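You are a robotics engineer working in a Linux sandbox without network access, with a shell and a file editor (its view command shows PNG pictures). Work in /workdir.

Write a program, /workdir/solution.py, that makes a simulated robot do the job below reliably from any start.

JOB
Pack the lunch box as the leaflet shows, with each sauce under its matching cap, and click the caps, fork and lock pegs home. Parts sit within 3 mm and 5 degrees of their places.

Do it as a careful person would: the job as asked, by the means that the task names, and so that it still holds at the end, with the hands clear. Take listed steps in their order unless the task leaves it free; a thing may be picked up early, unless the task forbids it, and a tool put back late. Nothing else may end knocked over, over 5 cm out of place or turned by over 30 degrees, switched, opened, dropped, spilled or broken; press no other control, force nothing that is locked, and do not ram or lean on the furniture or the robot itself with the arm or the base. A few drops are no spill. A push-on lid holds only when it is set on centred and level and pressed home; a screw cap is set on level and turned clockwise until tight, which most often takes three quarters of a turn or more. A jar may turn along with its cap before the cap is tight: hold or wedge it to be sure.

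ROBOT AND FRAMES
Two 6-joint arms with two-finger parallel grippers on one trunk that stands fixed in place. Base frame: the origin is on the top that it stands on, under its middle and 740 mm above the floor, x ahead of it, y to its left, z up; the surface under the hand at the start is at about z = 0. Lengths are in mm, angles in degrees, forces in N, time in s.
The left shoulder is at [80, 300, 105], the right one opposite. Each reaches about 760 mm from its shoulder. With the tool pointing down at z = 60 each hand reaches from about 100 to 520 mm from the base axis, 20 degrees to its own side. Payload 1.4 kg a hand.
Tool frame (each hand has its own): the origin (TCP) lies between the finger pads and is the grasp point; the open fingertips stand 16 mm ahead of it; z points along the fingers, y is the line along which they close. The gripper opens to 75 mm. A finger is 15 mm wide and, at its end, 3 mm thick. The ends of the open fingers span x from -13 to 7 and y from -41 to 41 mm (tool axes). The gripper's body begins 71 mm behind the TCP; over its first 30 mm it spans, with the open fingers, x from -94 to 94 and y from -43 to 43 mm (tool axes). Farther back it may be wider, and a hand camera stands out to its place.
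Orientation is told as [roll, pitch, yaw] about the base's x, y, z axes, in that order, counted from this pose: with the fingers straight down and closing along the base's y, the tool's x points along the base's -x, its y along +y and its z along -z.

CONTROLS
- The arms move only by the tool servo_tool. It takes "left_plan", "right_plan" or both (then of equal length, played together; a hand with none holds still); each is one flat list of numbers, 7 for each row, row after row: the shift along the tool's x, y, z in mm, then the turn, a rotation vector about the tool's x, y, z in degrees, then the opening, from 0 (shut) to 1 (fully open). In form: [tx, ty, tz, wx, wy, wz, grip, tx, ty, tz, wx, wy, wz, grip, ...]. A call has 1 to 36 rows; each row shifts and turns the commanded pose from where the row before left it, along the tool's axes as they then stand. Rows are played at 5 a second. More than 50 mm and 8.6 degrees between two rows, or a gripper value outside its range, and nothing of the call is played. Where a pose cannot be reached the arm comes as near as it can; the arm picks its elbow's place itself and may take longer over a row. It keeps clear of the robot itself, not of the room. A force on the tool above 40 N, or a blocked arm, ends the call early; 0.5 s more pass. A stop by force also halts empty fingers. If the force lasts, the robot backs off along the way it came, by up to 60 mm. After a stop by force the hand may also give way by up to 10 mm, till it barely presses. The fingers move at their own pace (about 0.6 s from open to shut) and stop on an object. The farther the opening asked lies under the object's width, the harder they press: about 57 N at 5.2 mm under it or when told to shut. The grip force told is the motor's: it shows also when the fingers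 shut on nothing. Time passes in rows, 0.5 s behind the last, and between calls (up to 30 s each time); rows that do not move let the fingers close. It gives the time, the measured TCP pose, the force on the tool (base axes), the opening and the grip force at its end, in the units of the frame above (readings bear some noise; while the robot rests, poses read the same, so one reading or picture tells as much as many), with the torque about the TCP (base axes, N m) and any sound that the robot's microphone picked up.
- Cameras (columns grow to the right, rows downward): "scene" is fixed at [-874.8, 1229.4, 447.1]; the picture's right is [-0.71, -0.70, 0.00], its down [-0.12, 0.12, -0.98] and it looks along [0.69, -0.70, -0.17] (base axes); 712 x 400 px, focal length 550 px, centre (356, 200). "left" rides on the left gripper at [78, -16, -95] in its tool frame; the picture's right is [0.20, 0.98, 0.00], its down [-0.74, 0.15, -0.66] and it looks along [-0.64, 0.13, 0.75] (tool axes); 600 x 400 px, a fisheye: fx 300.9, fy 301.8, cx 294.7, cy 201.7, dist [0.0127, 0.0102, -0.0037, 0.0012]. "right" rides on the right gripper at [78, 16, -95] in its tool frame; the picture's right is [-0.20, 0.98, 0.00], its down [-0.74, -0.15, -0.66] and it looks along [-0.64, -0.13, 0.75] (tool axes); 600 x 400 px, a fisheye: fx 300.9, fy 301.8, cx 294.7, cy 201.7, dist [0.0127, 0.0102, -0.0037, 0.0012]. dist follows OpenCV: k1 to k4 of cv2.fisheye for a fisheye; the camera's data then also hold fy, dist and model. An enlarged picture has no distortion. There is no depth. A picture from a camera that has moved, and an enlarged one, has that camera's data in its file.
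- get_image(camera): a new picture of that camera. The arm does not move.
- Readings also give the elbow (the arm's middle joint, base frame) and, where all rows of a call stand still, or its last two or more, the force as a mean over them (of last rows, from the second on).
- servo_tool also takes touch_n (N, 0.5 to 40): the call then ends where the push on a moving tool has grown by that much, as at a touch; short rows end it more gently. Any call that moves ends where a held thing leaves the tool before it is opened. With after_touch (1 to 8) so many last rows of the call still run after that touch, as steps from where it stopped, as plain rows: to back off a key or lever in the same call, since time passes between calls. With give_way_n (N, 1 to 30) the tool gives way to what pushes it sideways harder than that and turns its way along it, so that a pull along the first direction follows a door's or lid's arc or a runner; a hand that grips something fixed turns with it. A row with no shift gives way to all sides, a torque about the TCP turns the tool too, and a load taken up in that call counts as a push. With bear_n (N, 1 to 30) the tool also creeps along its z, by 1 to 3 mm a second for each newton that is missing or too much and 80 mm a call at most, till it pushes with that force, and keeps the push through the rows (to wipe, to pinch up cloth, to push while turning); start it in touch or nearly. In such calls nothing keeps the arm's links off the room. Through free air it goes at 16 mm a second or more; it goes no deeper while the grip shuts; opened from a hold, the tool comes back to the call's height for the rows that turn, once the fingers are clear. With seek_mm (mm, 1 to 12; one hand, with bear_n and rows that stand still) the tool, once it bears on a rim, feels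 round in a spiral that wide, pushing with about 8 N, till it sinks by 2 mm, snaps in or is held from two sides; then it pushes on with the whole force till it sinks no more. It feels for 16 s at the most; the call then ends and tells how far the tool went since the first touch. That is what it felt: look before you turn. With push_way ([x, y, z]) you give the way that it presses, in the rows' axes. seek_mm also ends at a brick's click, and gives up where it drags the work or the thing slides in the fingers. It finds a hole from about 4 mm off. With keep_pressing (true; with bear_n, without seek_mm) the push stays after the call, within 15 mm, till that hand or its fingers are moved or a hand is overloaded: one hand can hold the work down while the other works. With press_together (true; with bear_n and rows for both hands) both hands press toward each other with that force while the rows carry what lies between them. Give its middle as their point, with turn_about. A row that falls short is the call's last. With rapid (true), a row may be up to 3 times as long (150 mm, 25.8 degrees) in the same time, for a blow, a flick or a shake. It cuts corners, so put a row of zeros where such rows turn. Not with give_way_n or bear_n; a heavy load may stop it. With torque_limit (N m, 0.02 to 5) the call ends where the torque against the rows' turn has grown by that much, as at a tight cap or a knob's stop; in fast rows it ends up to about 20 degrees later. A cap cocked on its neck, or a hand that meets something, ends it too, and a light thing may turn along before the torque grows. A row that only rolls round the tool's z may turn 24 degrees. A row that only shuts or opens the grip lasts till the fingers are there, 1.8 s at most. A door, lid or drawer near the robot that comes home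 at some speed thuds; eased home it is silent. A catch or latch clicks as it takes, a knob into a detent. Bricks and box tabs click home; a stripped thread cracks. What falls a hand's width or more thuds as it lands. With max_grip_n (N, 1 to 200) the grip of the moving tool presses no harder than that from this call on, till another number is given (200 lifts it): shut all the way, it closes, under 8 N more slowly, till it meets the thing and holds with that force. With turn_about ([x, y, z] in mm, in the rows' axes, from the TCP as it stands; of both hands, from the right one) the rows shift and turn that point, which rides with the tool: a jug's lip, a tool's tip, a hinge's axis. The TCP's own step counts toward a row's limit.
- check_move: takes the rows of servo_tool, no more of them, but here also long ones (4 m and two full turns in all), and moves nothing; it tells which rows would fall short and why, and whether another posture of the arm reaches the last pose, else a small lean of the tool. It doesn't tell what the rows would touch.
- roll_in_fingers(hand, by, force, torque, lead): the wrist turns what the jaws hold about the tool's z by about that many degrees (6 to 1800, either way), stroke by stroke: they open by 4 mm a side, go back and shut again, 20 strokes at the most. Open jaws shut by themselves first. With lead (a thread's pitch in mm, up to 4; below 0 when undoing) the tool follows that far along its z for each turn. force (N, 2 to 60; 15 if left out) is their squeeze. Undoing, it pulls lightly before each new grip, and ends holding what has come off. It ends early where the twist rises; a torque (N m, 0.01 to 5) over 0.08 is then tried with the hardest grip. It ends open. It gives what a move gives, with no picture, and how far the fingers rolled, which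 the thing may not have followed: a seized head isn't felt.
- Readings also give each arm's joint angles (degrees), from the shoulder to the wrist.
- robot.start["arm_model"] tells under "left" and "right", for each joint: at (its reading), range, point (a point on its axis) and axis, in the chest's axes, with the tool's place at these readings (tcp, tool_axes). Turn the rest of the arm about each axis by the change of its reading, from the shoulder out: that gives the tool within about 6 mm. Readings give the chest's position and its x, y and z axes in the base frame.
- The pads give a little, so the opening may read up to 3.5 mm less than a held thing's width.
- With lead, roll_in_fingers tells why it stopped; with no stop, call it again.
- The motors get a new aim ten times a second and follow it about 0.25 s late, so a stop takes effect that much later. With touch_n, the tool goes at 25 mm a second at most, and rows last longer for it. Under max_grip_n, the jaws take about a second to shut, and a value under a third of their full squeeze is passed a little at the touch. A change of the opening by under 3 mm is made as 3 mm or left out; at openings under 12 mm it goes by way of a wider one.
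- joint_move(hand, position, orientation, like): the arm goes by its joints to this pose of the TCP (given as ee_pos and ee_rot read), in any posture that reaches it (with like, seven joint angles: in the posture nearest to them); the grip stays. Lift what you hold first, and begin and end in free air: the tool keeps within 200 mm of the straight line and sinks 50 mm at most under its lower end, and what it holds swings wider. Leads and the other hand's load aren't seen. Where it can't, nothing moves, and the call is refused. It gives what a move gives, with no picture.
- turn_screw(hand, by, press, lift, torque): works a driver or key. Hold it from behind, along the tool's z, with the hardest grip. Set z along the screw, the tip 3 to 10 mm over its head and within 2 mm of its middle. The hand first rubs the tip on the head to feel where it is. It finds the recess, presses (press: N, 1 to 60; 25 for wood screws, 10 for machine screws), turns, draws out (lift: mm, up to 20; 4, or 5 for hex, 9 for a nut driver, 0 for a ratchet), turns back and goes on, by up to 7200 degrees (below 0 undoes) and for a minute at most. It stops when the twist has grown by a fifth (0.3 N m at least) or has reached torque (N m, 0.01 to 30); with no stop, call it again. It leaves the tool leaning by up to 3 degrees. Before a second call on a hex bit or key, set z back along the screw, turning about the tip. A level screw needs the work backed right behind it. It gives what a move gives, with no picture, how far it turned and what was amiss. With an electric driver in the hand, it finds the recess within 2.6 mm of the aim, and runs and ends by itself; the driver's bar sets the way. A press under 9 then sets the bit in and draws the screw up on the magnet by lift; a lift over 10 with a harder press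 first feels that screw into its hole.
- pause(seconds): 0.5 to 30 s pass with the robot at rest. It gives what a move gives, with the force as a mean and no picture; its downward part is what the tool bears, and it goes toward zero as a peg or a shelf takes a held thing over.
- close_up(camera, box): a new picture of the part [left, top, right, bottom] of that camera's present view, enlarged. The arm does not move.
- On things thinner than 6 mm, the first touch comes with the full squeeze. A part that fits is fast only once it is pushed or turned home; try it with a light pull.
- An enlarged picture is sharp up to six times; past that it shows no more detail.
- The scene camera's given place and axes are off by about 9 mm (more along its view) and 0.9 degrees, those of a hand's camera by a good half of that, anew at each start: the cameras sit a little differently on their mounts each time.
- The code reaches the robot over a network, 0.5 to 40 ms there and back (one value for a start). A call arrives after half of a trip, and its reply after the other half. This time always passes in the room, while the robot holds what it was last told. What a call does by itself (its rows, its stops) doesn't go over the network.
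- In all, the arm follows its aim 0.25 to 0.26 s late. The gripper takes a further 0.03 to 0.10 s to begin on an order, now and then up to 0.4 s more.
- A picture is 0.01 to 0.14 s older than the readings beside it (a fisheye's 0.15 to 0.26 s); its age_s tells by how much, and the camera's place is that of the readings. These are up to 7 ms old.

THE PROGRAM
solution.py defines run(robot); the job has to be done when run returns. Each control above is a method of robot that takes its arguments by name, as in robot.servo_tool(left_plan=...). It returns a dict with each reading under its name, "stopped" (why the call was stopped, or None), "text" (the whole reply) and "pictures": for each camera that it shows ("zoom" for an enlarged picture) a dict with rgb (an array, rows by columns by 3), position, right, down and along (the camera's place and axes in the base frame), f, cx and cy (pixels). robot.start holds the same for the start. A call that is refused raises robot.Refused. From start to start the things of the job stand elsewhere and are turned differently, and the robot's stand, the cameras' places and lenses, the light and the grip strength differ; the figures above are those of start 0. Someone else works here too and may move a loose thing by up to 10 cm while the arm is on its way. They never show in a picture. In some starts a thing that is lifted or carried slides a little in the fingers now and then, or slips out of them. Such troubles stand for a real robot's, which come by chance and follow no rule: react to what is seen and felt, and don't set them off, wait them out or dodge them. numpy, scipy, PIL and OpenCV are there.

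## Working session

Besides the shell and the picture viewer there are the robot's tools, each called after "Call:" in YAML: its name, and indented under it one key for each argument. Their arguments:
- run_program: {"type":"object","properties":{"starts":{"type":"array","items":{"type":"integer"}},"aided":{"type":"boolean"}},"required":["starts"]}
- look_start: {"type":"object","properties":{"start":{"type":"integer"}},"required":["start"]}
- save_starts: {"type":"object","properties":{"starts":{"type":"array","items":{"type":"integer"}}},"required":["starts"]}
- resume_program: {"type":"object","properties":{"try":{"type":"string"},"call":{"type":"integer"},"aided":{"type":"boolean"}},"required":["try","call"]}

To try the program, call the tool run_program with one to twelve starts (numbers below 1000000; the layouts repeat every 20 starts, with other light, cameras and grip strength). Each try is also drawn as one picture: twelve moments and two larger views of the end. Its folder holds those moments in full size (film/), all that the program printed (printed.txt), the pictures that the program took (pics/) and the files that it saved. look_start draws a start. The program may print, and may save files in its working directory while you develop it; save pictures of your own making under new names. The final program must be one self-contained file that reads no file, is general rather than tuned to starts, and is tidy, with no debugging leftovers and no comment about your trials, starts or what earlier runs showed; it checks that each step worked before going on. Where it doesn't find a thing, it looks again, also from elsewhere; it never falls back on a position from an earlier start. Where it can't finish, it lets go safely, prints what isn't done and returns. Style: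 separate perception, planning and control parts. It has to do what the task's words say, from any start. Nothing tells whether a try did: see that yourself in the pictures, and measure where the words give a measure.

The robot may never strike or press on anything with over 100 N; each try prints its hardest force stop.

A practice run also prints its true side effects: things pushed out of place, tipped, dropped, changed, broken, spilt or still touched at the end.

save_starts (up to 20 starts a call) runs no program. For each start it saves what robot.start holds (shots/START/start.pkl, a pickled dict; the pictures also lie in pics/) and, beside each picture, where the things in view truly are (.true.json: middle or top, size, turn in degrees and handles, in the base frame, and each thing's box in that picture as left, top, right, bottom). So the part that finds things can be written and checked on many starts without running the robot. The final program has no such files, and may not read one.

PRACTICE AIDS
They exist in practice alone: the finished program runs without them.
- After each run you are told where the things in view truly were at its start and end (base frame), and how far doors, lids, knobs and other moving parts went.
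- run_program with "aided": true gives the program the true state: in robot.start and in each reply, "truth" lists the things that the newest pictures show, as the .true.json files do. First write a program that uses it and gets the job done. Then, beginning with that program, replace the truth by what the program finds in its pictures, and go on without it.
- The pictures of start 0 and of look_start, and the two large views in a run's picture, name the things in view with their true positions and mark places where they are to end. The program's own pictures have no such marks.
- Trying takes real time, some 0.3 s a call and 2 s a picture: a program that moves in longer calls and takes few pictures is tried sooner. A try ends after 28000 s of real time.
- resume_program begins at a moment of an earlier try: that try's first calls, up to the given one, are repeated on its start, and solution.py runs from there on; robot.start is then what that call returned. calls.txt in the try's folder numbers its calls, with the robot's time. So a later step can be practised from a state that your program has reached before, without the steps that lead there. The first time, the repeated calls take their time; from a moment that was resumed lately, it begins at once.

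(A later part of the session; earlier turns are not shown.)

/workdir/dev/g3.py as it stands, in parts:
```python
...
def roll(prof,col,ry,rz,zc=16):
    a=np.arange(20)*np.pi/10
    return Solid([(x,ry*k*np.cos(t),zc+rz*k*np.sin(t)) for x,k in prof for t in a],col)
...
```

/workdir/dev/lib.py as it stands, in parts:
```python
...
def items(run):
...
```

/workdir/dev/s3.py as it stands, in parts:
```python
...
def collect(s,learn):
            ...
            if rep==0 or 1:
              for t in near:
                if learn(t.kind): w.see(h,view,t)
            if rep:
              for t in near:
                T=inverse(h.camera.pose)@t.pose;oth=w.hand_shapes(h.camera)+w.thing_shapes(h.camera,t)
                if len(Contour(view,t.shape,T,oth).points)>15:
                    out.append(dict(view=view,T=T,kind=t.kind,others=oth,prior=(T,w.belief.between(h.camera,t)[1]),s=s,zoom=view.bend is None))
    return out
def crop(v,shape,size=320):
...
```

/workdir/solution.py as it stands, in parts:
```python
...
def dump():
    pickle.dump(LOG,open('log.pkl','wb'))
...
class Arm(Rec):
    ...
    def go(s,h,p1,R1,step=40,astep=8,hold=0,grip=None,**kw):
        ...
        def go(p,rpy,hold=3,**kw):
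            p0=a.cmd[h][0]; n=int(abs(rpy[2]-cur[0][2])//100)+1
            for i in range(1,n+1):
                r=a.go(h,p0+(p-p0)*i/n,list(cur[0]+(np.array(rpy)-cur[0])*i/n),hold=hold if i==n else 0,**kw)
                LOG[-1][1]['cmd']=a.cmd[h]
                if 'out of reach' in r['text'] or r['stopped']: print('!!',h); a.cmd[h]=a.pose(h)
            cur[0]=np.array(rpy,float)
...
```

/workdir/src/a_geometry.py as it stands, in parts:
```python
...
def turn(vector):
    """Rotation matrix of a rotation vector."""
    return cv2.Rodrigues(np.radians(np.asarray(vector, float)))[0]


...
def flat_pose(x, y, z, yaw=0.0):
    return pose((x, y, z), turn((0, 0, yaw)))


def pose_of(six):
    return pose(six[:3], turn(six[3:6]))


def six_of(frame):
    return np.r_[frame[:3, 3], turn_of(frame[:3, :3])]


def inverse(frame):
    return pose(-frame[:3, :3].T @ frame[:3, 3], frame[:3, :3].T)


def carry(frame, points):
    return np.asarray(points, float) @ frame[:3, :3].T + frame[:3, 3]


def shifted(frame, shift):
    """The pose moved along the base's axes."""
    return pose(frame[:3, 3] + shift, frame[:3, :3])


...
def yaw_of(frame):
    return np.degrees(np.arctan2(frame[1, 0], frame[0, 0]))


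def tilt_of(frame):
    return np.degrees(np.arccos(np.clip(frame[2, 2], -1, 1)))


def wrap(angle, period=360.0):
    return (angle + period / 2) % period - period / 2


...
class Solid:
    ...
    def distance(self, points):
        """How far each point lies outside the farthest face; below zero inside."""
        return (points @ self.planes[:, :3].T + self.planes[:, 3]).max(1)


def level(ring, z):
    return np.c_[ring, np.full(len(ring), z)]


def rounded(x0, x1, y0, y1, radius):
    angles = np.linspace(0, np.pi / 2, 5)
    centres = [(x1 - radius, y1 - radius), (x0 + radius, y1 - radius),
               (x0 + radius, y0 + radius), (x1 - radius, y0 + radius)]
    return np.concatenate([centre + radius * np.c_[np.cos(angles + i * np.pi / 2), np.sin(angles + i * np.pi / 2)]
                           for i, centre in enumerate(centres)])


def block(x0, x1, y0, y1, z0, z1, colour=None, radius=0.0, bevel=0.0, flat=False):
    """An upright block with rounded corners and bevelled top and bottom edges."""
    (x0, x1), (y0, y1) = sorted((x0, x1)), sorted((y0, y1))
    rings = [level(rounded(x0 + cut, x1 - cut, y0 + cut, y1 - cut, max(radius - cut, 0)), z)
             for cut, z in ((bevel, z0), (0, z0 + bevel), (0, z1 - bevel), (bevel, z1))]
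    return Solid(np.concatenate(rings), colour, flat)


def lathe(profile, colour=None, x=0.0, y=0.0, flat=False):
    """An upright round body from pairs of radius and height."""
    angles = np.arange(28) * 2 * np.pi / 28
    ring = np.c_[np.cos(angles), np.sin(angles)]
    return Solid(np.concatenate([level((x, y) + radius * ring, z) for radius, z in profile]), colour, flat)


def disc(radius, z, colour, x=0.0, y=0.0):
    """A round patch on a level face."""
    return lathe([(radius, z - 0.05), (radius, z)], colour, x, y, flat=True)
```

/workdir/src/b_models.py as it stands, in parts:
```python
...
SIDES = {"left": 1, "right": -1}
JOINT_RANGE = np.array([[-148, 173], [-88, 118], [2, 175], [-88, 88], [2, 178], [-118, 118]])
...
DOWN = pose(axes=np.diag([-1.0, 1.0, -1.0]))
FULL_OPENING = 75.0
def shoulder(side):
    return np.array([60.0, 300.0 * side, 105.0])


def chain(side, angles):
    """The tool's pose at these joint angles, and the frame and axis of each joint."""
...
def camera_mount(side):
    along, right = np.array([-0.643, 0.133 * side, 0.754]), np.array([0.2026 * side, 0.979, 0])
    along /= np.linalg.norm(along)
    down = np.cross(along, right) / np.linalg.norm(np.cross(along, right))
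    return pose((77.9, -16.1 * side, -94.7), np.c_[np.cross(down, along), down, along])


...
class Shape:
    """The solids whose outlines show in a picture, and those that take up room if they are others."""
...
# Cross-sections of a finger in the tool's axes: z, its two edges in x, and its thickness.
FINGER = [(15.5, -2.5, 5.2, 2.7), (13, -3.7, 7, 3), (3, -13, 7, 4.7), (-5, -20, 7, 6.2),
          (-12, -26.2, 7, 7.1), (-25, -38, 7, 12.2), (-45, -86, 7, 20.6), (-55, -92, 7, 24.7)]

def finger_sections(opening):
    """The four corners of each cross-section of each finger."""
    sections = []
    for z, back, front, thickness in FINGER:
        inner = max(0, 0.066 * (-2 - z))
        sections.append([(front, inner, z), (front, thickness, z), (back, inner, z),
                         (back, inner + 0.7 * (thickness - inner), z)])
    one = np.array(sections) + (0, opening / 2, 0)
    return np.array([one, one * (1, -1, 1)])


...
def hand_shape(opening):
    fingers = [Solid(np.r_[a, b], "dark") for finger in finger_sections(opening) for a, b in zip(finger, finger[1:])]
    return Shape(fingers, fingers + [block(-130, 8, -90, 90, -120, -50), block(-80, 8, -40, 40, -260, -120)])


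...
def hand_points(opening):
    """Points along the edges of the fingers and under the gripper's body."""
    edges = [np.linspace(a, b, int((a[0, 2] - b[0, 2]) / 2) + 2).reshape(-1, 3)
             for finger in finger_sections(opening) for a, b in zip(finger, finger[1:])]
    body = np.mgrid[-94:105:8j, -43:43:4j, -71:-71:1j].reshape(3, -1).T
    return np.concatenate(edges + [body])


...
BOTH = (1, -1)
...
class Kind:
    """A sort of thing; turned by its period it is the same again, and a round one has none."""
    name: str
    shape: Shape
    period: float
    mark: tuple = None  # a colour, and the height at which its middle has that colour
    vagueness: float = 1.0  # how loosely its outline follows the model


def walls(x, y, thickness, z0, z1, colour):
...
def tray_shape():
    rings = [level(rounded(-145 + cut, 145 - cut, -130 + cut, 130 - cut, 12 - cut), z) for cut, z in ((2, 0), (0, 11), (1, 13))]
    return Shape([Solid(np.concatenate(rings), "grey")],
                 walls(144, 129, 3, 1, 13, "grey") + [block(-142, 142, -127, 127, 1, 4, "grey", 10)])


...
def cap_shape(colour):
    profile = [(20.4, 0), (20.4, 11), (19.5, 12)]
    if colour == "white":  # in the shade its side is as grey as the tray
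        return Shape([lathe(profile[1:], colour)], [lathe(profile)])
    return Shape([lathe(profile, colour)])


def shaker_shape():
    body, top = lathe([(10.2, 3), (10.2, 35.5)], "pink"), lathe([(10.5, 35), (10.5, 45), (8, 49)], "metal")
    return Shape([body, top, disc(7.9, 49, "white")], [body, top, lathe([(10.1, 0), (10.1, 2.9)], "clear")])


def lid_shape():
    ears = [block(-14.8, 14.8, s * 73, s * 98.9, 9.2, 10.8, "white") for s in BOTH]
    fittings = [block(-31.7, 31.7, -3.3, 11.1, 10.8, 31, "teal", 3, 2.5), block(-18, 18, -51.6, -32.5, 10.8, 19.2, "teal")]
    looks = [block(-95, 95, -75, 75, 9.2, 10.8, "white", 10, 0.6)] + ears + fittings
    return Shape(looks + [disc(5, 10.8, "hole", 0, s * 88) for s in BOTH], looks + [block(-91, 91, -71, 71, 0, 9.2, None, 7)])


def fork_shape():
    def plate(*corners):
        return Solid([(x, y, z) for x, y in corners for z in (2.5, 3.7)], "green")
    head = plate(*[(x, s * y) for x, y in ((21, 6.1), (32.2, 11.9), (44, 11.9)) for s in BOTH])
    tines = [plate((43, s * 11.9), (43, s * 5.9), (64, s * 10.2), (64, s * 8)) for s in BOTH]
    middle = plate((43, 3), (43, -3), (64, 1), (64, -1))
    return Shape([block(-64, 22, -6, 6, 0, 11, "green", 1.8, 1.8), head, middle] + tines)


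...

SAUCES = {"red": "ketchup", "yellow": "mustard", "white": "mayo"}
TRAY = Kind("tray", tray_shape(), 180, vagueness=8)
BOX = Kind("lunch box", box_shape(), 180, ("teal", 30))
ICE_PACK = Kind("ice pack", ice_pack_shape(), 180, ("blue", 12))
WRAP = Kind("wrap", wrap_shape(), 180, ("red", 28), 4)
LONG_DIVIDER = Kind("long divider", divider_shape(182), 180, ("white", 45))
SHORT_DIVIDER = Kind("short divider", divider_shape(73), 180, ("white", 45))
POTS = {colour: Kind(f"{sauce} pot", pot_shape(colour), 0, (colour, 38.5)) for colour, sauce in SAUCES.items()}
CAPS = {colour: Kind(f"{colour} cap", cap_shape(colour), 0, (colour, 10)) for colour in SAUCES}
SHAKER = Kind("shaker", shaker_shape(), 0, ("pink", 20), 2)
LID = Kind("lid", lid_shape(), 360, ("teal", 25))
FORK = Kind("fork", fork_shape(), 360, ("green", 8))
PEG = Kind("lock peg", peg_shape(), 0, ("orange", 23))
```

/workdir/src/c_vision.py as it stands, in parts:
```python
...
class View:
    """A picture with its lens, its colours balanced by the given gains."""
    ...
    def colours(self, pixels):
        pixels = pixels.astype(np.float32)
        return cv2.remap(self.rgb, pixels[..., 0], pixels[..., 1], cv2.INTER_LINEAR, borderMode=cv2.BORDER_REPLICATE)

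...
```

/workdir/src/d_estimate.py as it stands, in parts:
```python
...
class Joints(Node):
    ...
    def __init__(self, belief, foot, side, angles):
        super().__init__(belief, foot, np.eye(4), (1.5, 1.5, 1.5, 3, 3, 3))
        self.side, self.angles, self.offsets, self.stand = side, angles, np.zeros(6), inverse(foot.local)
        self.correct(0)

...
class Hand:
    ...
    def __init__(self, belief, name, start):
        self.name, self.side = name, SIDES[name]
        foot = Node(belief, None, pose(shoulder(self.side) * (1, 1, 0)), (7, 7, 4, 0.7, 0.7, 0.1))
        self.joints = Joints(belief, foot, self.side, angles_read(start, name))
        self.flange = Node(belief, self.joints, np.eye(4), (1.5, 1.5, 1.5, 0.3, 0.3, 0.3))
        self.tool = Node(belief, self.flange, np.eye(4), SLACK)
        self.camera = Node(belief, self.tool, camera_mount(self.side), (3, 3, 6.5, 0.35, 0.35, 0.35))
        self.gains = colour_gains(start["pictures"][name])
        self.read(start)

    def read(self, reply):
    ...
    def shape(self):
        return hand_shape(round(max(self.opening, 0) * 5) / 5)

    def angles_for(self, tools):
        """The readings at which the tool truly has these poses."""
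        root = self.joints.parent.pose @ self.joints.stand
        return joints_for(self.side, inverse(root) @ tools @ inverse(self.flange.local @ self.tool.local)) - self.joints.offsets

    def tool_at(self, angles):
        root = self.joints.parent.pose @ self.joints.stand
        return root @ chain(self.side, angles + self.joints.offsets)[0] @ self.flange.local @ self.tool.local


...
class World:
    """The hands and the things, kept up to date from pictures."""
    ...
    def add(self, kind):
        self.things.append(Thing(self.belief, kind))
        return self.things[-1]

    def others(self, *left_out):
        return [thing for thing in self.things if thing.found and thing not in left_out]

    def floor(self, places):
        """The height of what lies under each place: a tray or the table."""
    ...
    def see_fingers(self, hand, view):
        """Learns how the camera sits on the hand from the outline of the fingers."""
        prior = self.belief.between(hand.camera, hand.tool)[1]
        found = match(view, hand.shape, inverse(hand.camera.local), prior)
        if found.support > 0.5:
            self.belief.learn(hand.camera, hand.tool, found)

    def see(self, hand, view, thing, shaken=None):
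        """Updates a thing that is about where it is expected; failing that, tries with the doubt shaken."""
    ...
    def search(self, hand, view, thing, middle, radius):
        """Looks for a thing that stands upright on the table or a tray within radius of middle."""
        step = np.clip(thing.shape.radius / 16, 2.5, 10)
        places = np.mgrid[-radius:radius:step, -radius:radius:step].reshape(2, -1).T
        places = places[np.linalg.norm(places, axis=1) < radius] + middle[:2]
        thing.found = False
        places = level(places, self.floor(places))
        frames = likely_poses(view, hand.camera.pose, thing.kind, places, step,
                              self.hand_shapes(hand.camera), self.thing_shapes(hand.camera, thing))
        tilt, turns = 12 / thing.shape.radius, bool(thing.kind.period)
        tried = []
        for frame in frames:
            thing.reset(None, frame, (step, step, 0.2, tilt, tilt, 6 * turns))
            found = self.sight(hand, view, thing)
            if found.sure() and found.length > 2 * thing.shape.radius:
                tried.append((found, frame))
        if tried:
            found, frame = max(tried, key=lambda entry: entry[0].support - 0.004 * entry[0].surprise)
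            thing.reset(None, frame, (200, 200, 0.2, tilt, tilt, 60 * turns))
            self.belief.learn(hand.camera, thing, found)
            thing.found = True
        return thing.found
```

View /workdir/pics/m.png

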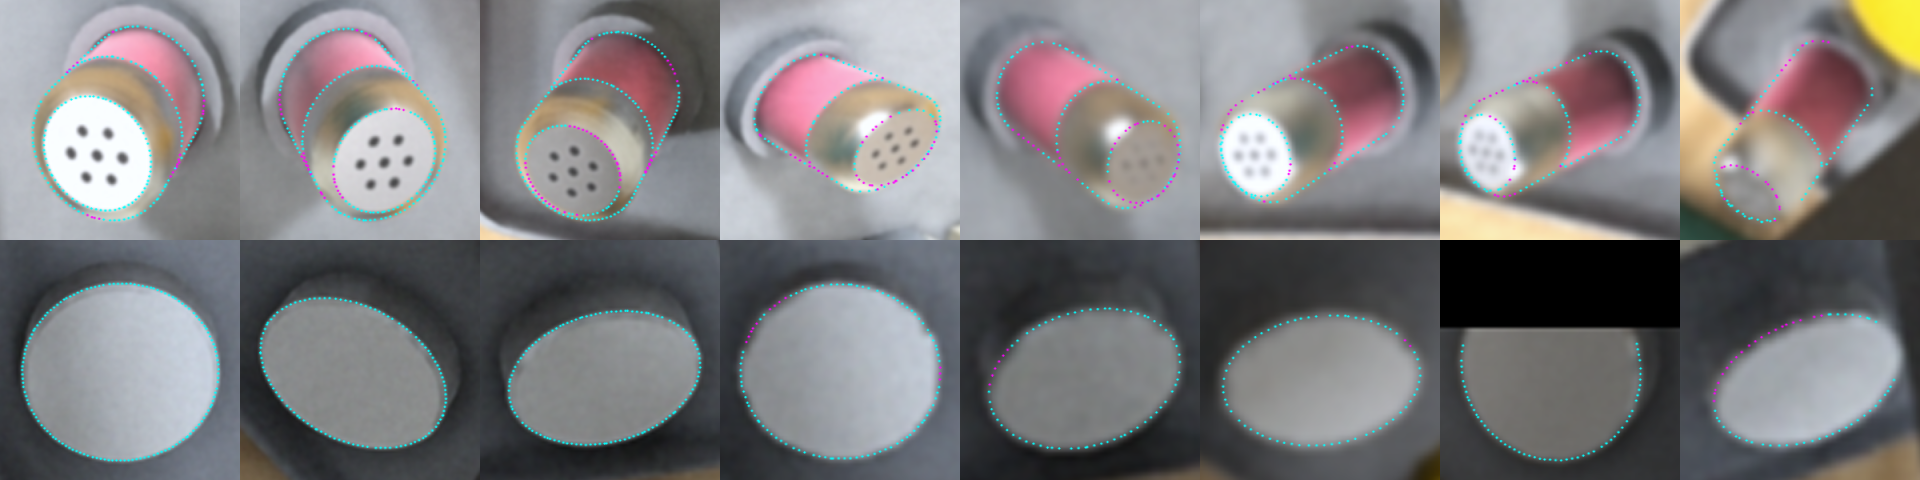

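```bash
cd /workdir && python3 - <<'E'
p='/workdir/src/b_models.py';s=open(p).read()
a=s.index('def shaker_shape');b=s.index('def lid_shape')
s=s[:a]+'''def shaker_shape():
    top = [(10.45, 33.8), (10.45, 45.7), (7.8, 49)]
    return Shape([lathe([(10.5, 12), (10.5, 34)], "pink"), lathe(top, "metal"), disc(8, 49, "metal")],
                 [lathe([(10.45, 0), (10.45, 33.8)], "pink"), lathe(top)])


'''+s[b:]
s=s.replace("((2, 0), (0, 11), (1, 13))","((1.7, 0), (0, 11), (1, 12.3))").replace("for z in (2.5, 3.7)","for z in (3, 3.7)").replace('block(-64, 22, -6, 6, 0, 11, "green", 1.8, 1.8)','block(-63.8, 21.5, -5.7, 5.7, 0, 10.8, "green", 1.3, 1.3)').replace("[(20.4, 0), (20.4, 11), (19.5, 12)]","[(20.45, 0), (20.45, 11), (19.5, 12)]")
s=s.replace('''follows the model
''','''follows the model
    rest: float = 0.0  # the height of the rests that it may lie on
''',1).replace('("green", 8))','("green", 8), rest=7)')
open(p,'w').write(s)
p='/workdir/src/d_estimate.py';s=open(p).read()
s=s.replace("places = level(places, self.floor(places))","places = level(places, self.floor(places) + 0.75 * thing.kind.rest)")
s=s.replace("tilt, turns = 12 / thing.shape.radius, bool(thing.kind.period)","rise, tilt, turns = 0.2 + 0.4 * thing.kind.rest, 12 / thing.shape.radius, bool(thing.kind.period)").replace("step, step, 0.2, tilt","step, step, rise, tilt").replace("200, 200, 0.2, tilt","200, 200, rise, tilt")
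open(p,'w').write(s)
E
cd dev; sed -i 's/^    return out$/    for h in w.hands.values(): print(s,h.name,"foot",six_of(h.joints.stand@h.joints.parent.local).round(1),"off",h.joints.offsets.round(1),"fl",six_of(h.flange.local).round(1),"cam",six_of(h.camera.local@inverse(camera_mount(h.side))).round(1))\n    return out/' s3.py; OMP_NUM_THREADS=1 python3 -c "
from s3 import *
for s in(4,13,16): collect(s,lambda k:True)"
```

```text
4 left foot [ 5.9 -4.3 -4.3 -0.1 -0.6 -0. ] off [-0.2  0.4  0.8  0.4 -0.1 -5.7] fl [-1.6  0.3 -2.3 -0.1 -0.   0. ] cam [ 2.  -1.1 -2.7  0.3  0.3  0.4]
4 right foot [-3.5  3.9 -6.  -0.  -0.9  0. ] off [ 0.7  0.7 -0.6 -0.5  2.7 -1.6] fl [-1.6  0.1 -0.9 -0.1 -0.1 -0. ] cam [-10.   -4.7   8.9   0.1   0.1  -0. ]
13 left foot [ 8.9  5.2 -5.2  0.2 -0.6 -0. ] off [-0.3  0.3  0.4  1.6 -2.   1.1] fl [-1.7  0.1 -2.2  0.  -0.1 -0. ] cam [-1.  -0.9  0.7 -0.  -0.5  0.7]
13 right foot [-15.3  -2.6  -3.7  -0.3  -1.1   0. ] off [-0.1  1.1 -0.5 -3.7 -0.4  2.3] fl [-1.6  0.  -1.8 -0.1 -0.2  0. ] cam [  4.    3.5 -12.1   0.   -0.7  -0.1]
16 left foot [ 2.5  1.6 -7.1 -0.1 -0.7 -0. ] off [-0.1  0.5 -0.4  0.9 -0.5  0.9] fl [-1.5  0.2 -1.5  0.  -0.  -0. ] cam [-1.  -3.8 -4.5  0.3  0.   0.1]
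16 right foot [-10.8   1.9  -2.5  -0.   -1.2   0. ] off [ 0.4  1.   0.  -3.2  1.2 -0.5] fl [-1.5  0.2 -1.9 -0.1 -0.2 -0. ] cam [ 1.9  0.2 -9.2 -0.  -0.4 -0.3]
```

```bash
cd /workdir && python3 - <<'E'
p='/workdir/src/b_models.py';s=open(p).read()
a=s.index('FINGER = [');b=s.index('def finger_sections')
s=s[:a]+'''FINGER = [(16, -2, 1.8, 2.6), (11.2, -5.3, 5.4, 3), (1.2, -14.6, 5.4, 4.7), (-6.8, -21.6, 5.4, 6.2),
          (-13.8, -27.8, 5.4, 7.1), (-26.8, -39.6, 5.4, 12.2), (-46.8, -87.6, 5.4, 20.6), (-56.8, -93.6, 5.4, 24.7)]


'''+s[b:]
s=s.replace("0.066 * (-2 - z)","0.066 * (-3.8 - z)").replace("block(-130, 8, -90, 90, -120, -50), block(-80, 8, -40, 40, -260, -120)","block(-130, 6.4, -90, 90, -120, -52), block(-80, 6.4, -40, 40, -260, -120)")
open(p,'w').write(s)
p='/workdir/src/d_estimate.py';s=open(p).read()
s=s.replace("(7, 7, 4, 0.7, 0.7, 0.1)","(10, 7, 6, 0.5, 1, 0.1)").replace("(1.5, 1.5, 1.5, 3, 3, 3)","(0.7, 1, 1, 3, 3, 4)").replace("(1.5, 1.5, 1.5, 0.3, 0.3, 0.3)","(0.3, 0.3, 0.5, 0.1, 0.1, 0.1)").replace("(3, 3, 6.5, 0.35, 0.35, 0.35)","(3.5, 3.5, 6.5, 0.3, 0.3, 0.3)")
open(p,'w').write(s)
E
cat > src/e_plan.py <<'E'


# ======================================================================================
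# Planning
# ======================================================================================

PAD = pose((0, 0, 10))  # the middle of the pads' contact, in the tool's axes
LEANS = (0, 6, 12, 18, -6)
MAST = (Shape([lathe([(50, 0), (50, 600)])]), np.eye(4))


@dataclass(eq=False)
class Step:
    """How one part is held and where the leaflet puts it."""
    kind: Kind
    hand: str
    grip: tuple  # where the pads take it, in its own axes
    width: float
    squeeze: float
    onto: Kind
    seat: np.ndarray  # its final pose, in the axes of what it goes onto
    guide: float  # how far above its seat it first comes between guides
    push: float = 0.0  # the force that clicks it home
    tilts: tuple = (0,)  # turns about its length at which it may be set down
    part: Thing = None
    host: Thing = None


def leaflet_steps(ring_colours):
    """The leaflet's steps in order, for a box whose three rings are marked with these colours."""
    steps = [Step(ICE_PACK, "left", (0, 0, 12), 30, 25, BOX, flat_pose(0, 42, 4), 6, tilts=(0, 4, 7)),
             Step(WRAP, "left", (0, 0, 16), 36, 4.5, BOX, flat_pose(0, 42, 20), 2, tilts=(0, 4, 7)),
             Step(LONG_DIVIDER, "left", (0, 0, 45), 12, 30, BOX, flat_pose(0, 5, 4), 62),
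             Step(SHORT_DIVIDER, "left", (0, 0, 45), 12, 30, BOX, flat_pose(53, -34.5, 4, 90), 62)]
    steps += [Step(POTS[colour], "left", (0, 0, 35), 36, 12, BOX, flat_pose(*ring, 4), 10)
              for colour, ring in zip(ring_colours, POT_RINGS)]
    steps += [Step(CAPS[colour], "right", (0, 0, 8.5), 41, 15, POTS[colour], flat_pose(0, 0, 35), 9, 15)
              for colour in ring_colours]
    steps += [Step(SHAKER, "left", (0, 0, 41), 21, 15, BOX, flat_pose(75, -36, 4), 12),
              Step(LID, "right", (0, 4, 20), 14, 50, BOX, flat_pose(0, 0, 59), 7),
              Step(FORK, "right", (-7.7, 0, 10), 12, 30, LID, flat_pose(7.7, -42, 12), 7, 15)]
    return steps + [Step(PEG, "left", (0, 0, 22), 18, 30, LID, flat_pose(0, y, -2.5), 13.3, 15) for y in (88, -88)]


def reach_margin(hand, tools):
    """By how many degrees the joints stay inside their ranges at each tool pose."""
    angles = hand.angles_for(tools)
    margins = np.minimum(angles - JOINT_RANGE[:, 0], JOINT_RANGE[:, 1] - angles)
    margins[..., 2] = np.minimum(margins[..., 2], angles[..., 2] - 25)
    return np.nan_to_num(margins.min(-1), nan=-90)


def clearance(tools, opening, obstacles, enough=6.0):
    """How far the hand stays from the obstacles, (shape, pose) each, at each tool pose."""
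    points = hand_points(opening)
    least = np.full(tools.shape[:-2], enough)
    for shape, frame in obstacles:
        relative = inverse(frame) @ tools
        cloud = points @ np.swapaxes(relative[..., :3, :3], -1, -2) + relative[..., None, :3, 3]
        for solid in shape.bulk:
            near = ((cloud > solid.corners.min(0) - enough) & (cloud < solid.corners.max(0) + enough)).all(-1)
            if near.any():
                distances = np.full(near.shape, enough)
                distances[near] = solid.distance(cloud[near])
                least = np.minimum(least, distances.min(-1))
    return least


def merit(margin, room):
    """Rates poses by reach and by room for the fingers; below zero they will not do."""
    by_reach, by_room = np.minimum((margin - 2) / 10, 1.2), np.minimum((room + 1) / 5, 1.2)
    return np.minimum(by_reach, by_room) + 0.1 * (by_reach + by_room)


def lifted(tools, height):
    return pose((0, 0, height)) @ tools


def spins(kind):
    """The turns about its upright axis that leave a thing of this kind the same."""
    return np.array([flat_pose(0, 0, 0, yaw) for yaw in np.arange(0, 360, kind.period or 15)])


def holds_at(grip, yaws, leans):
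    """Tool poses that take a thing at the point grip, in the thing's axes."""
    return np.array([pose(grip, turn((0, 0, yaw)) @ turn((0, -lean, 0))) @ DOWN @ inverse(PAD)
                     for lean in leans for yaw in yaws])


def holds(step):
    return holds_at(step.grip, (0, 180) if step.kind.period == 360 else (0,), LEANS)


def seat_variants(step):
    """The poses, in the host's axes, at which the part may be let go."""
    half = np.abs(step.kind.shape.corners[:, 1]).max() * (step.kind is not WRAP)
    return np.array([step.seat @ pose((0, 0, half * np.sin(np.radians(tilt))), turn((tilt, 0, 0))) @ spin
                     for tilt in step.tilts for spin in spins(step.kind)])


def headroom(obstacles):
    """A height at which things pass over all the obstacles."""
    return 10 + max([carry(frame, shape.corners)[:, 2].max() for shape, frame in obstacles] + [50])


def obstacles_near(world, place, *left_out):
    return [(thing.shape, thing.pose) for thing in world.others(*left_out)
            if np.linalg.norm(thing.pose[:2, 3] - place[:2]) < thing.shape.radius + 100]


def rate_picks(world, step, part_pose, chosen):
    """For each hold, the tool's poses at the part (one for each spin of it) and their merits."""
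    obstacles = obstacles_near(world, part_pose[:3, 3], step.part)
    tools = part_pose @ spins(step.kind) @ chosen[:, None]
    hand, lift = world.hands[step.hand], max(headroom(obstacles) - part_pose[2, 3], 45)
    margin = np.minimum(reach_margin(hand, tools), reach_margin(hand, lifted(tools, lift)))
    outward = (tools[..., 0, 3] - 94 * tools[..., 0, 0]).clip(470) - 470
    return tools, merit(margin, clearance(tools, step.width + 12, obstacles + [MAST])) - 0.005 * outward


def rate_places(hand, tools, room, lift):
    return merit(np.minimum(reach_margin(hand, tools), reach_margin(hand, lifted(tools, lift))), room)


def plan_place(world, step, chosen):
    """For each hold, the part's best pose to be let go at (in the host's axes) and its merit."""
    seats, host = seat_variants(step), step.host.pose
    obstacles = obstacles_near(world, (host @ step.seat)[:3, 3], step.part)
    tools = host @ seats @ chosen[:, None]
    merits = rate_places(world.hands[step.hand], tools, clearance(tools, step.width + 5, obstacles + [MAST]),
                         headroom(obstacles) - (host @ step.seat)[2, 3])
    merits -= 0.01 * np.array([tilt_of(seat) for seat in seats])
    return seats[merits.argmax(1)], merits.max(1)


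def plan_pick(world, step):
    """The tool's pose in the part's axes that suits both taking it and setting it down, and its merit."""
    chosen = holds(step)
    tools, picks = rate_picks(world, step, step.part.pose, chosen)
    places = plan_place(world, step, chosen)[1]
    both = np.minimum(picks.max(1), places) + 0.1 * (picks.max(1) + places) - 0.003 * np.abs(chosen[:, 2, 0]) * 57
    best = both.argmax()
    return inverse(step.part.pose) @ tools[best, picks[best].argmax()], min(picks[best].max(), places[best])


def box_is_clear(world, box, frames, gap=12.0):
    """Whether the box keeps clear of everything around it at each of these poses."""
    rim = level(np.r_[np.linspace(rounded(-95, 95, -75, 75, 10), np.roll(rounded(-95, 95, -75, 75, 10), 1, 0), 8).reshape(-1, 2),
                      rounded(-15, 15, -99, 99, 0)], 8)
    around = [(thing.shape, thing.pose) for thing in world.others(box) if thing.parent is None] + [MAST]
    clear = np.ones(len(frames), bool)
    for shape, there in around:
        relative = inverse(there) @ frames
        cloud = rim @ np.swapaxes(relative[:, :2, :3], 1, 2) + relative[:, None, :2, 3]
        beyond = np.maximum(shape.corners[:, :2].min(0) - cloud, cloud - shape.corners[:, :2].max(0))
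        clear &= np.linalg.norm(beyond.clip(0), axis=-1).min(1) > gap
    return clear


def rate_box_poses(world, steps, todo, frames):
    """For each pose of the box, the merit of the hardest step that is still to do."""
    placed, worst, total = {BOX: np.eye(4)}, np.full(len(frames), np.inf), 0
    obstacles = [(BOX.shape, np.eye(4))]
    for step in steps:
        host = placed[step.onto]
        if step in todo and step.part.found:
            chosen, hand = holds(step), world.hands[step.hand]
            picks = rate_picks(world, step, step.part.pose, chosen)[1].max(1)
            tools = host @ seat_variants(step) @ chosen[:, None]
            room = clearance(tools, step.width + 5, obstacles)
            hold, seat = np.nonzero(room >= min(room.max() - 2, 3))
            merits = rate_places(hand, frames[:, None] @ tools[hold, seat], room[hold, seat],
                                 headroom(obstacles) - (host @ step.seat)[2, 3])
            merits = np.minimum(merits, picks[hold]).max(1)
            worst, total = np.minimum(worst, merits), total + merits
        placed[step.kind] = host @ step.seat
        obstacles.append((step.kind.shape, host @ step.seat))
    return worst + 0.3 * total / len(todo)


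def plan_box_pose(world, box, steps, todo):
    """Where the box should stand for both arms to reach into it."""
    frames = np.array([flat_pose(x, y, 0, yaw) for x in range(190, 291, 20) for y in range(-80, 121, 20)
                       for yaw in range(0, 360, 15)])
    frames = frames[box_is_clear(world, box, frames, 18)]
    if not len(frames):
        return box.pose
    turns = np.abs([wrap(yaw_of(frame) - yaw_of(box.pose)) for frame in frames])
    return frames[(rate_box_poses(world, steps, todo, frames) - 0.0003 * turns).argmax()]


def slide(start, goal):
    """Poses on the table from start to goal, close together."""
    turned = wrap(yaw_of(goal) - yaw_of(start))
    count = int(max(np.linalg.norm(goal[:2, 3] - start[:2, 3]) / 10, abs(turned) / 4)) + 1
    return [flat_pose(*(start[:2, 3] + share * (goal[:2, 3] - start[:2, 3])), 0, yaw_of(start) + share * turned)
            for share in np.linspace(0, 1, count + 1)[1:]]


def plan_box_path(world, box, goal):
    """A way for the box to its goal; it is turned at a place where there is room for that."""
    start, best = box.pose, None
    spots = [goal[:2, 3], start[:2, 3]] + [(x, y) for x in (210, 250, 290, 330) for y in range(-120, 121, 20)]
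    for spot in spots:
        before, after = flat_pose(*spot, 0, yaw_of(start)), flat_pose(*spot, 0, yaw_of(goal))
        path = np.array(slide(start, before) + slide(before, after) + slide(after, goal))
        cost = len(path) + 30 * (~box_is_clear(world, box, path)).sum() + 0.05 * max(spot[0] - 250, 0)
        if best is None or cost < best[0]:
            best = cost, path
    return best[1]


def plan_drag(world, box, path):
    """The hand, its hold on the box's wall, and the part of the path that it can take the box along."""
    grips = [((x, s * 73.5, 57), 0) for x in (-55, -35, 35, 60) for s in BOTH]
    grips += [((s * 93.5, y, 57), 90) for y in (-25, 35) for s in BOTH]
    chosen = np.concatenate([holds_at(grip, (yaw, yaw + 180), (0, 12)) for grip, yaw in grips])
    room = clearance(box.pose @ chosen, 20, obstacles_near(world, box.pose[:3, 3]))
    options = []
    for hand in world.hands.values():
        tools = np.r_[box.pose[None], path][:, None] @ chosen
        margin = np.minimum(reach_margin(hand, tools), reach_margin(hand, lifted(tools, 40)))
        fine = (margin > 6) & (hand.side * tools[..., 1, 3] > -130)
        steps = np.cumprod(fine, axis=0).sum(0) - 1
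        options += [(count + 0.1 * min(margin[:count + 1, i].min(), 20) + 0.5 * room[i], hand.name, chosen[i], path[:count])
                    for i, count in enumerate(steps) if count > 0 and room[i] > 2]
    return max(options, key=lambda option: option[0])[1:] if options else None


def plan_view(hand, target, distance=230.0, avoid=()):
    """A tool pose from which the camera has target clear of the fingers, and not from the yaws to avoid."""
    aim = camera_mount(hand.side)[:3, 3] + np.array([-0.38, 0.1 * hand.side, 0.92]) * distance
    options = [(yaw, lean) for yaw in range(-180, 180, 15) for lean in (-10, 0, 10, 20, 30, 40)]
    tools = np.array([pose(target, turn((0, 0, yaw)) @ turn((0, -lean, 0))) @ DOWN @ pose(-aim) for yaw, lean in options])
    tools[:, 2, 3] = np.maximum(tools[:, 2, 3], 125)
    yaws, leans = np.array(options).T
    reach = np.linalg.norm(tools[:, :2, 3] - shoulder(hand.side)[:2], axis=1)
    merits = np.minimum(reach_margin(hand, tools), 8) - 0.08 * np.abs(leans) - 0.2 * (170 - reach).clip(0)
    merits -= 0.02 * np.abs(np.nan_to_num(hand.angles_for(tools)[:, 5])) + 0.2 * (tools[:, 0, 3] - 400).clip(0)
    for yaw in avoid:
        merits -= 6 * (np.abs(wrap(yaws - yaw)) < 50)
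    return tools[merits.argmax()], yaws[merits.argmax()]


def straight(start, goal, count):
    change = six_of(inverse(start) @ goal)
    return np.array([start @ pose_of(share * change) for share in np.linspace(0, 1, count + 1)[1:]])


def plan_travel(hand, goal, height):
    """Tool poses that rise to height as far as the arm can, swing over and come down on goal."""
    start, first, last = hand.tool.pose, hand.joints.angles, hand.angles_for(goal)
    count = int(np.abs(last - first).max() / 2) + 2
    tools = np.array([hand.tool_at(angles) for angles in np.linspace(first, last, count)])
    lowest = np.linspace(start[2, 3], goal[2, 3], count)
    for tool, low in zip(tools, lowest):
        tool[2, 3] = max(height, low)
        while tool[2, 3] > low and reach_margin(hand, tool) < 3:
            tool[2, 3] = max(tool[2, 3] - 3, low)
    return np.r_[straight(start, tools[0], 10), tools[1:], straight(tools[-1], goal, 10)]
E
sed -i 's/^SAUCES = /POT_RINGS = [(-68, -36), (-22, -36), (24, -36)]\nSAUCES = /' src/b_models.py
cat > src/f_control.py <<'E'


# ======================================================================================
# Control
# ======================================================================================

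FRICTION = np.array([0.29, 0.55, 0.45, 0.25, 0.27, 0.3])  # how far each joint trails its aim, degrees
STIFFNESS = np.array([1.4, 1.4, 1.4, 0.6, 0.4, 0.4])  # N m for each degree beyond that
MOST_ROWS = 36


class Arm:
    """Moves one soft arm to true poses, aiming ahead of its joints' friction and sag."""

    def __init__(self, robot, world, name):
        self.robot, self.world, self.name, self.hand = robot, world, name, world.hands[name]
        self.aim, self.sag = self.hand.joints.angles.copy(), np.zeros(6)
        self.opening, self.squeeze, self.reply = FULL_OPENING, 200.0, robot.start

    @property
    def pose(self):
        return self.hand.tool.pose

    def send(self, aims, rest):
        """Plays one row for each set of joint aims, then rows at rest. Tells whether all were played."""
        frames = [chain(self.hand.side, angles)[0] for angles in [self.aim, *aims]]
        rows = [six_of(inverse(a) @ b) for a, b in zip(frames, frames[1:])] + [np.zeros(6)] * rest
        rows = np.c_[np.array(rows), np.full(len(rows), self.opening / FULL_OPENING)]
        heard = ""
        for first in range(0, len(rows), MOST_ROWS):
            plan = {f"{self.name}_plan": rows[first:first + MOST_ROWS].ravel().tolist()}
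            self.reply = self.robot.servo_tool(**plan, max_grip_n=float(self.squeeze))
            for hand in self.world.hands.values():
                hand.read(self.reply)
            heard += self.reply["text"]
            self.clicked = "click" in heard
            if self.reply["stopped"] or "out of reach" in self.reply["text"]:
                self.aim = self.hand.joints.angles + self.sag
                return False
        self.aim = aims[-1] if len(aims) else self.aim
        return True

    def follow(self, tools, pace, rest=2, free=True):
        """Takes the tool along these poses at pace mm a row. In free air it learns the arm's sag."""
        now = self.hand.joints.angles
        path = np.r_[now[None], self.hand.angles_for(np.asarray(tools))]
        if np.isnan(path).any():
            raise Trouble(f"the {self.name} arm cannot reach")
        path = path.clip(JOINT_RANGE[:, 0] + 1, JOINT_RANGE[:, 1] - 1)
        places = np.array([chain(self.hand.side, angles)[0][:3, 3] for angles in path])
        turns = np.abs(np.diff(path, axis=0))
        lengths = np.maximum(np.linalg.norm(np.diff(places, axis=0), axis=1) / pace, turns.sum(1) / min(pace / 2, 6))
        lengths = np.r_[0, np.cumsum(lengths + 1e-6)]
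        count = int(1.1 * lengths[-1]) + 1 + 2 * (lengths[-1] > 2)
        speeds = np.minimum(np.minimum(np.arange(count) + 1, count - np.arange(count)), 2.5)
        at = np.cumsum(speeds) / speeds.sum() * lengths[-1]
        path = np.array([np.interp(at, lengths, joint) for joint in path.T]).T
        path = np.where(np.abs(path - now).max(0) < 0.05, now, path)
        drag, aims = np.clip((self.aim - now - self.sag) / FRICTION, -1, 1), []
        for before, angles in zip(np.r_[now[None], path], path):
            drag = np.clip(drag + (angles - before) / 0.1, -1, 1)
            aims.append(angles + self.sag + FRICTION * drag)
        if self.send(aims, rest) and free:
            self.sag = np.clip(self.sag + 0.7 * np.clip(path[-1] - self.hand.joints.angles, -1.5, 1.5), -5, 5)

    def glide(self, goal, pace=15.0, rest=2, free=True):
        self.follow(straight(self.pose, goal, 8), pace, rest, free)

    def travel(self, goal, height):
        self.follow(plan_travel(self.hand, goal, height), 30.0, 3)

    def settle(self, goal, within=0.6, tries=5, point=PAD):
        """Corrects the tool's pose until a point that it carries is within so many mm of where goal has it."""
        for _ in range(tries):
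            miss = six_of(inverse(goal @ point) @ self.pose @ point)
            if np.linalg.norm(miss[:3] * (1, 1, 0.5)) < within and np.abs(miss[3:]).max() < 0.7 * within:
                break
            self.glide(goal, 6.0, 1)

    def grip(self, opening, squeeze=None, rest=2):
        self.opening, self.squeeze = min(opening, FULL_OPENING), squeeze or self.squeeze
        self.send([], rest)

    def press(self, force, point=PAD, rows=6):
        """Leans on what the tool touches with this force (base axes), through a point that it carries."""
        now = self.hand.joints.angles
        tool, joints = chain(self.hand.side, now)
        at = (tool @ point)[:3, 3]
        torques = np.array([frame[:3, :3] @ axis @ np.cross((at - frame[:3, 3]) / 1000, force) for frame, axis in joints])
        aim = now + self.sag + torques / STIFFNESS + FRICTION * np.clip(torques / STIFFNESS / FRICTION, -1, 1)
        rows = max(rows, int(np.abs(aim - self.aim).sum() / 4) + 1)
        self.send(np.linspace(self.aim, aim, rows + 1)[1:], 3)

    def picture(self):
        return View(self.robot.get_image(camera=self.name)["pictures"][self.name], self.hand.gains)
E
cat >> src/a_geometry.py <<'E'
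E
cat > dev/record.py <<'E'


# ---- development recorder ----
import pickle, traceback, time
LOG = []
class Recorder:
    def __init__(self, robot):
        self._r = robot; self.start = robot.start; self.Refused = robot.Refused; self.n = 0
        self._log('start', {}, robot.start)
    def _log(self, name, kw, r):
        s = dict(r); s['pictures'] = {c: {k: v for k, v in p.items() if k != 'rgb'} for c, p in (r.get('pictures') or {}).items()}
        LOG.append((name, kw, s))
    def __getattr__(self, name):
        def call(**kw):
            r = getattr(self._r, name)(**kw); self._log(name, kw, r); return r
        return call
NOTES = []
def note(*a, **k): NOTES.append((len(LOG) - 1, a, k))
_sight = World.sight
def sight(self, hand, view, thing):
    m = _sight(self, hand, view, thing); cam = inverse(hand.camera.pose)
    note('sight', thing.name, hand=hand.name, frame=cam @ thing.pose, change=m.change, prior=m.prior, spread=m.spread, support=m.support, length=m.length, surprise=m.surprise,
         found=thing.found, held=thing.parent in [h.tool for h in self.hands.values()], gains=hand.gains, camera=hand.camera.pose,
         hands=[(h.opening, cam @ h.tool.pose) for h in self.hands.values()], others=[(t.name, cam @ t.pose) for t in self.others(thing)])
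    return m
World.sight = sight
_send = Arm.send
def send(self, aims, rest):
    ok = _send(self, aims, rest)
    note('send', self.name, aim=self.aim.copy(), q=self.hand.joints.angles.copy(), sag=self.sag.copy(), pose=self.pose, ok=ok); return ok
Arm.send = send
_run = run
def run(robot):
    try: _run(Recorder(robot))
    except Exception: traceback.print_exc(); print(traceback.format_exc()[-1500:])
    finally: pickle.dump((LOG, NOTES), open('log.pkl', 'wb'))
E
cat > build.sh <<'E'
#!/bin/bash
# build.sh [final] [extra file]
cd /workdir
cat src/[a-z]_*.py > solution.py
if [ "$1" != final ]; then [ -n "$1" ] && cat "$1" >> solution.py; cat dev/record.py >> solution.py; fi
python3 -m py_compile solution.py && wc -l solution.py
E
chmod +x build.sh
cat > src/g_job.py <<'E'


class Trouble(Exception):
    """A step cannot be finished."""
E
cat > dev/x_stiff.py <<'E'


def run(robot):
    world = World(robot.start); arms = {n: Arm(robot, world, n) for n in SIDES}
    box = world.add(BOX)
    for arm in arms.values():
        h = arm.hand
        arm.travel(h.tool.pose @ pose((0,0,0)) if 0 else shifted(h.tool.pose, (-110, 0, 35)), 150)
        for o in (75, 40, 12):
            arm.grip(o, rest=3); world.see_fingers(h, arm.picture())
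        arm.grip(75)
        seen = []
        for i in range(4):
            tool, yaw = plan_view(h, box.pose[:3, 3] + (0, 0, 40) if box.found else np.array([310, 0, 40]), 250, seen); seen.append(yaw)
            arm.travel(tool, 150); v = arm.picture()
            if box.found: m = world.see(h, v, box); print(h.name, round(m.support, 2), round(m.surprise), box.pose[:3, 3].round(1), round(yaw_of(box.pose), 1))
            else: print('search', world.search(h, v, box, np.array([310, 0]), 200))
        arm.grip(0)
        for xy, yaw in (((150, 90 * h.side), -60), ((135, 20 * h.side), -130)):
            goal = flat_pose(*xy, 30, yaw * h.side) @ DOWN
            arm.travel(lifted(goal, 90), 130); m = world.see(h, arm.picture(), box); arm.glide(goal); arm.settle(goal)
            zs = []
            for z in range(26, 6, -2):
                arm.glide(flat_pose(*xy, z, yaw * h.side) @ DOWN, 4, 2, free=z > 20); zs.append(round(arm.pose[2, 3], 1))
            print('z', zs)
            for F in ((0, 0, -5), (0, 0, -10), (0, 0, -20), (4, 0, -20), (-4, 0, -20), (0, 4, -20), (0, -4, -20), (0, 0, -30), (0, 0, -10)):
                arm.press(np.array(F, float), pose((0, 0, 16))); note('press', F)
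                print(F, arm.reply[h.name + '_mean force'], arm.pose[:3, 3].round(1), arm.reply['stopped'])
            arm.glide(goal, free=False); arm.glide(lifted(goal, 100))
        arm.travel(flat_pose(230, 300 * h.side, 150, 0) @ DOWN, 150)
E
./build.sh dev/x_stiff.py
```

```text
1312 solution.py
```

Call:
run_program:
  starts: [0]

```text
start 0: the program ran to its end; ended at 124 s after 66 calls; force stops 0; side effects: none; picture: runs/012_start0/film.png
truly, at the start (base frame, mm): lunch box middle [342.0, 25.0, 33.0], turned 97.0 degrees; ice pack middle [410.0, 371.0, 12.0], turned -88.0 degrees; rolled lettuce wrap middle [340.0, 368.0, 20.0], turned -88.0 degrees; long divider middle [281.0, 354.0, 30.0], turned -88.0 degrees; short divider middle [285.0, 219.0, 30.0], turned -88.0 degrees; ketchup pot middle [226.0, 347.0, 26.0], turned -88.0 degrees; mustard pot middle [228.0, 277.0, 26.0], turned -88.0 degrees; mayo pot middle [223.0, 417.0, 26.0], turned -88.0 degrees; mini shaker middle [229.0, 207.0, 29.0], turned -88.0 degrees; lunch box lid middle [359.0, -229.0, 20.0], turned -92.0 degrees; red pot cap middle [294.0, -372.0, 10.0], turned -92.0 degrees; yellow pot cap middle [430.0, -376.0, 10.0], turned -92.0 degrees; white pot cap middle [362.0, -374.0, 10.0], turned -92.0 degrees; lunch fork middle [236.0, -216.0, 17.0], turned -92.0 degrees; lock peg middle [415.0, 224.0, 19.0], turned -88.0 degrees; lock peg middle [350.0, 221.0, 19.0], turned -88.0 degrees
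truly, at the end (base frame, mm): lunch box middle [342.0, 25.0, 33.0], turned 97.0 degrees; ice pack middle [410.0, 371.0, 12.0], turned -88.0 degrees; rolled lettuce wrap middle [340.0, 368.0, 20.0], turned -88.0 degrees; long divider middle [281.0, 354.0, 30.0], turned -88.0 degrees; short divider middle [285.0, 219.0, 30.0], turned -88.0 degrees; ketchup pot middle [226.0, 347.0, 26.0], turned -88.0 degrees; mustard pot middle [228.0, 277.0, 26.0], turned -88.0 degrees; mayo pot middle [223.0, 417.0, 26.0], turned -88.0 degrees; mini shaker middle [229.0, 207.0, 29.0], turned -88.0 degrees; lunch box lid middle [359.0, -229.0, 20.0], turned -92.0 degrees; red pot cap middle [294.0, -372.0, 10.0], turned -92.0 degrees; yellow pot cap middle [430.0, -376.0, 10.0], turned -92.0 degrees; white pot cap middle [362.0, -374.0, 10.0], turned -92.0 degrees; lunch fork middle [236.0, -216.0, 17.0], turned -92.0 degrees; lock peg middle [415.0, 224.0, 19.0], turned -88.0 degrees; second lunch tray middle [338.0, -266.0, 7.0], turned -92.0 degrees
search True
left 0.86 4 [338.1  24.8   0. ] 96.5
left 1.0 2 [338.6  25.1   0. ] 96.5
left 0.96 3 [335.6  24.    0. ] 96.4
z [np.float64(26.0), np.float64(23.6), np.float64(21.0), np.float64(20.0), np.float64(18.6), np.float64(16.7), np.float64(14.9), np.float64(12.6), np.float64(12.0), np.float64(11.9)]
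(0, 0, -5) [-0.46, -0.12, 5.15] [150.7  89.4  11.8] None
(0, 0, -10) [-0.23, -1.05, 9.65] [150.6  89.5  11.6] None
(0, 0, -20) [1.0, -1.71, 19.37] [150.5  89.6  10.9] None
(4, 0, -20) [-1.89, -1.56, 17.89] [151.3  89.7  11. ] None
(-4, 0, -20) [2.86, -0.45, 20.8] [149.1  89.   10.9] None
(0, 4, -20) [0.01, -2.97, 20.77] [150.2  90.8  11. ] None
(0, -4, -20) [1.26, 0.75, 17.02] [149.8  88.7  11.5] None
(0, 0, -30) [1.24, -2.1, 25.68] [149.3  91.3   9.7] None
(0, 0, -10) [0.57, -1.36, 12.4] [150.5  89.1  11.7] None
z [np.float64(25.8), np.float64(24.0), np.float64(22.5), np.float64(19.2), np.float64(16.9), np.float64(15.7), np.float64(13.9), np.float64(12.4), np.float64(11.9), np.float64(11.9)]
(0, 0, -5) [-0.19, -0.29, 6.97] [134.7  19.8  11.7] None
(0, 0, -10) [0.03, -0.06, 10.66] [134.5  20.   11.3] None
(0, 0, -20) [-0.5, -1.14, 21.1] [134.2  20.3  10.5] None
(4, 0, -20) [-3.49, -1.01, 20.82] [134.9  20.3  10.5] None
(-4, 0, -20) [0.82, -0.37, 20.52] [132.9  20.   10.5] None
(0, 4, -20) [-1.68, -3.14, 21.79] [133.3  23.2   9.3] None
(0, -4, -20) [-0.73, 0.41, 18.9] [134.   19.9  10.8] None
Traceback (most recent call last):
  File "solution.py", line 1310, in run
    try: _run(Recorder(robot))
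         ~~~~^^^^^^^^^^^^^^^^^
  File "solution.py", line 1274, in run
    print(F, arm.reply[h.name + '_mean force'], arm.pose[:3, 3].round(1), arm.reply['stopped'])
             ~~~~~~~~~^^^^^^^^^^^^^^^^^^^^^^^^
KeyError: 'left_mean force'
Traceback (most recent call last):
  File "solution.py", line 1310, in run
    try: _run(Recorder(robot))
         ~~~~^^^^^^^^^^^^^^^^^
  File "solution.py", line 1274, in run
    print(F, arm.reply[h.name + '_mean force'], arm.pose[:3, 3].round(1), arm.reply['stopped'])
             ~~~~~~~~~^^^^^^^^^^^^^^^^^^^^^^^^
KeyError: 'left_mean force'
```

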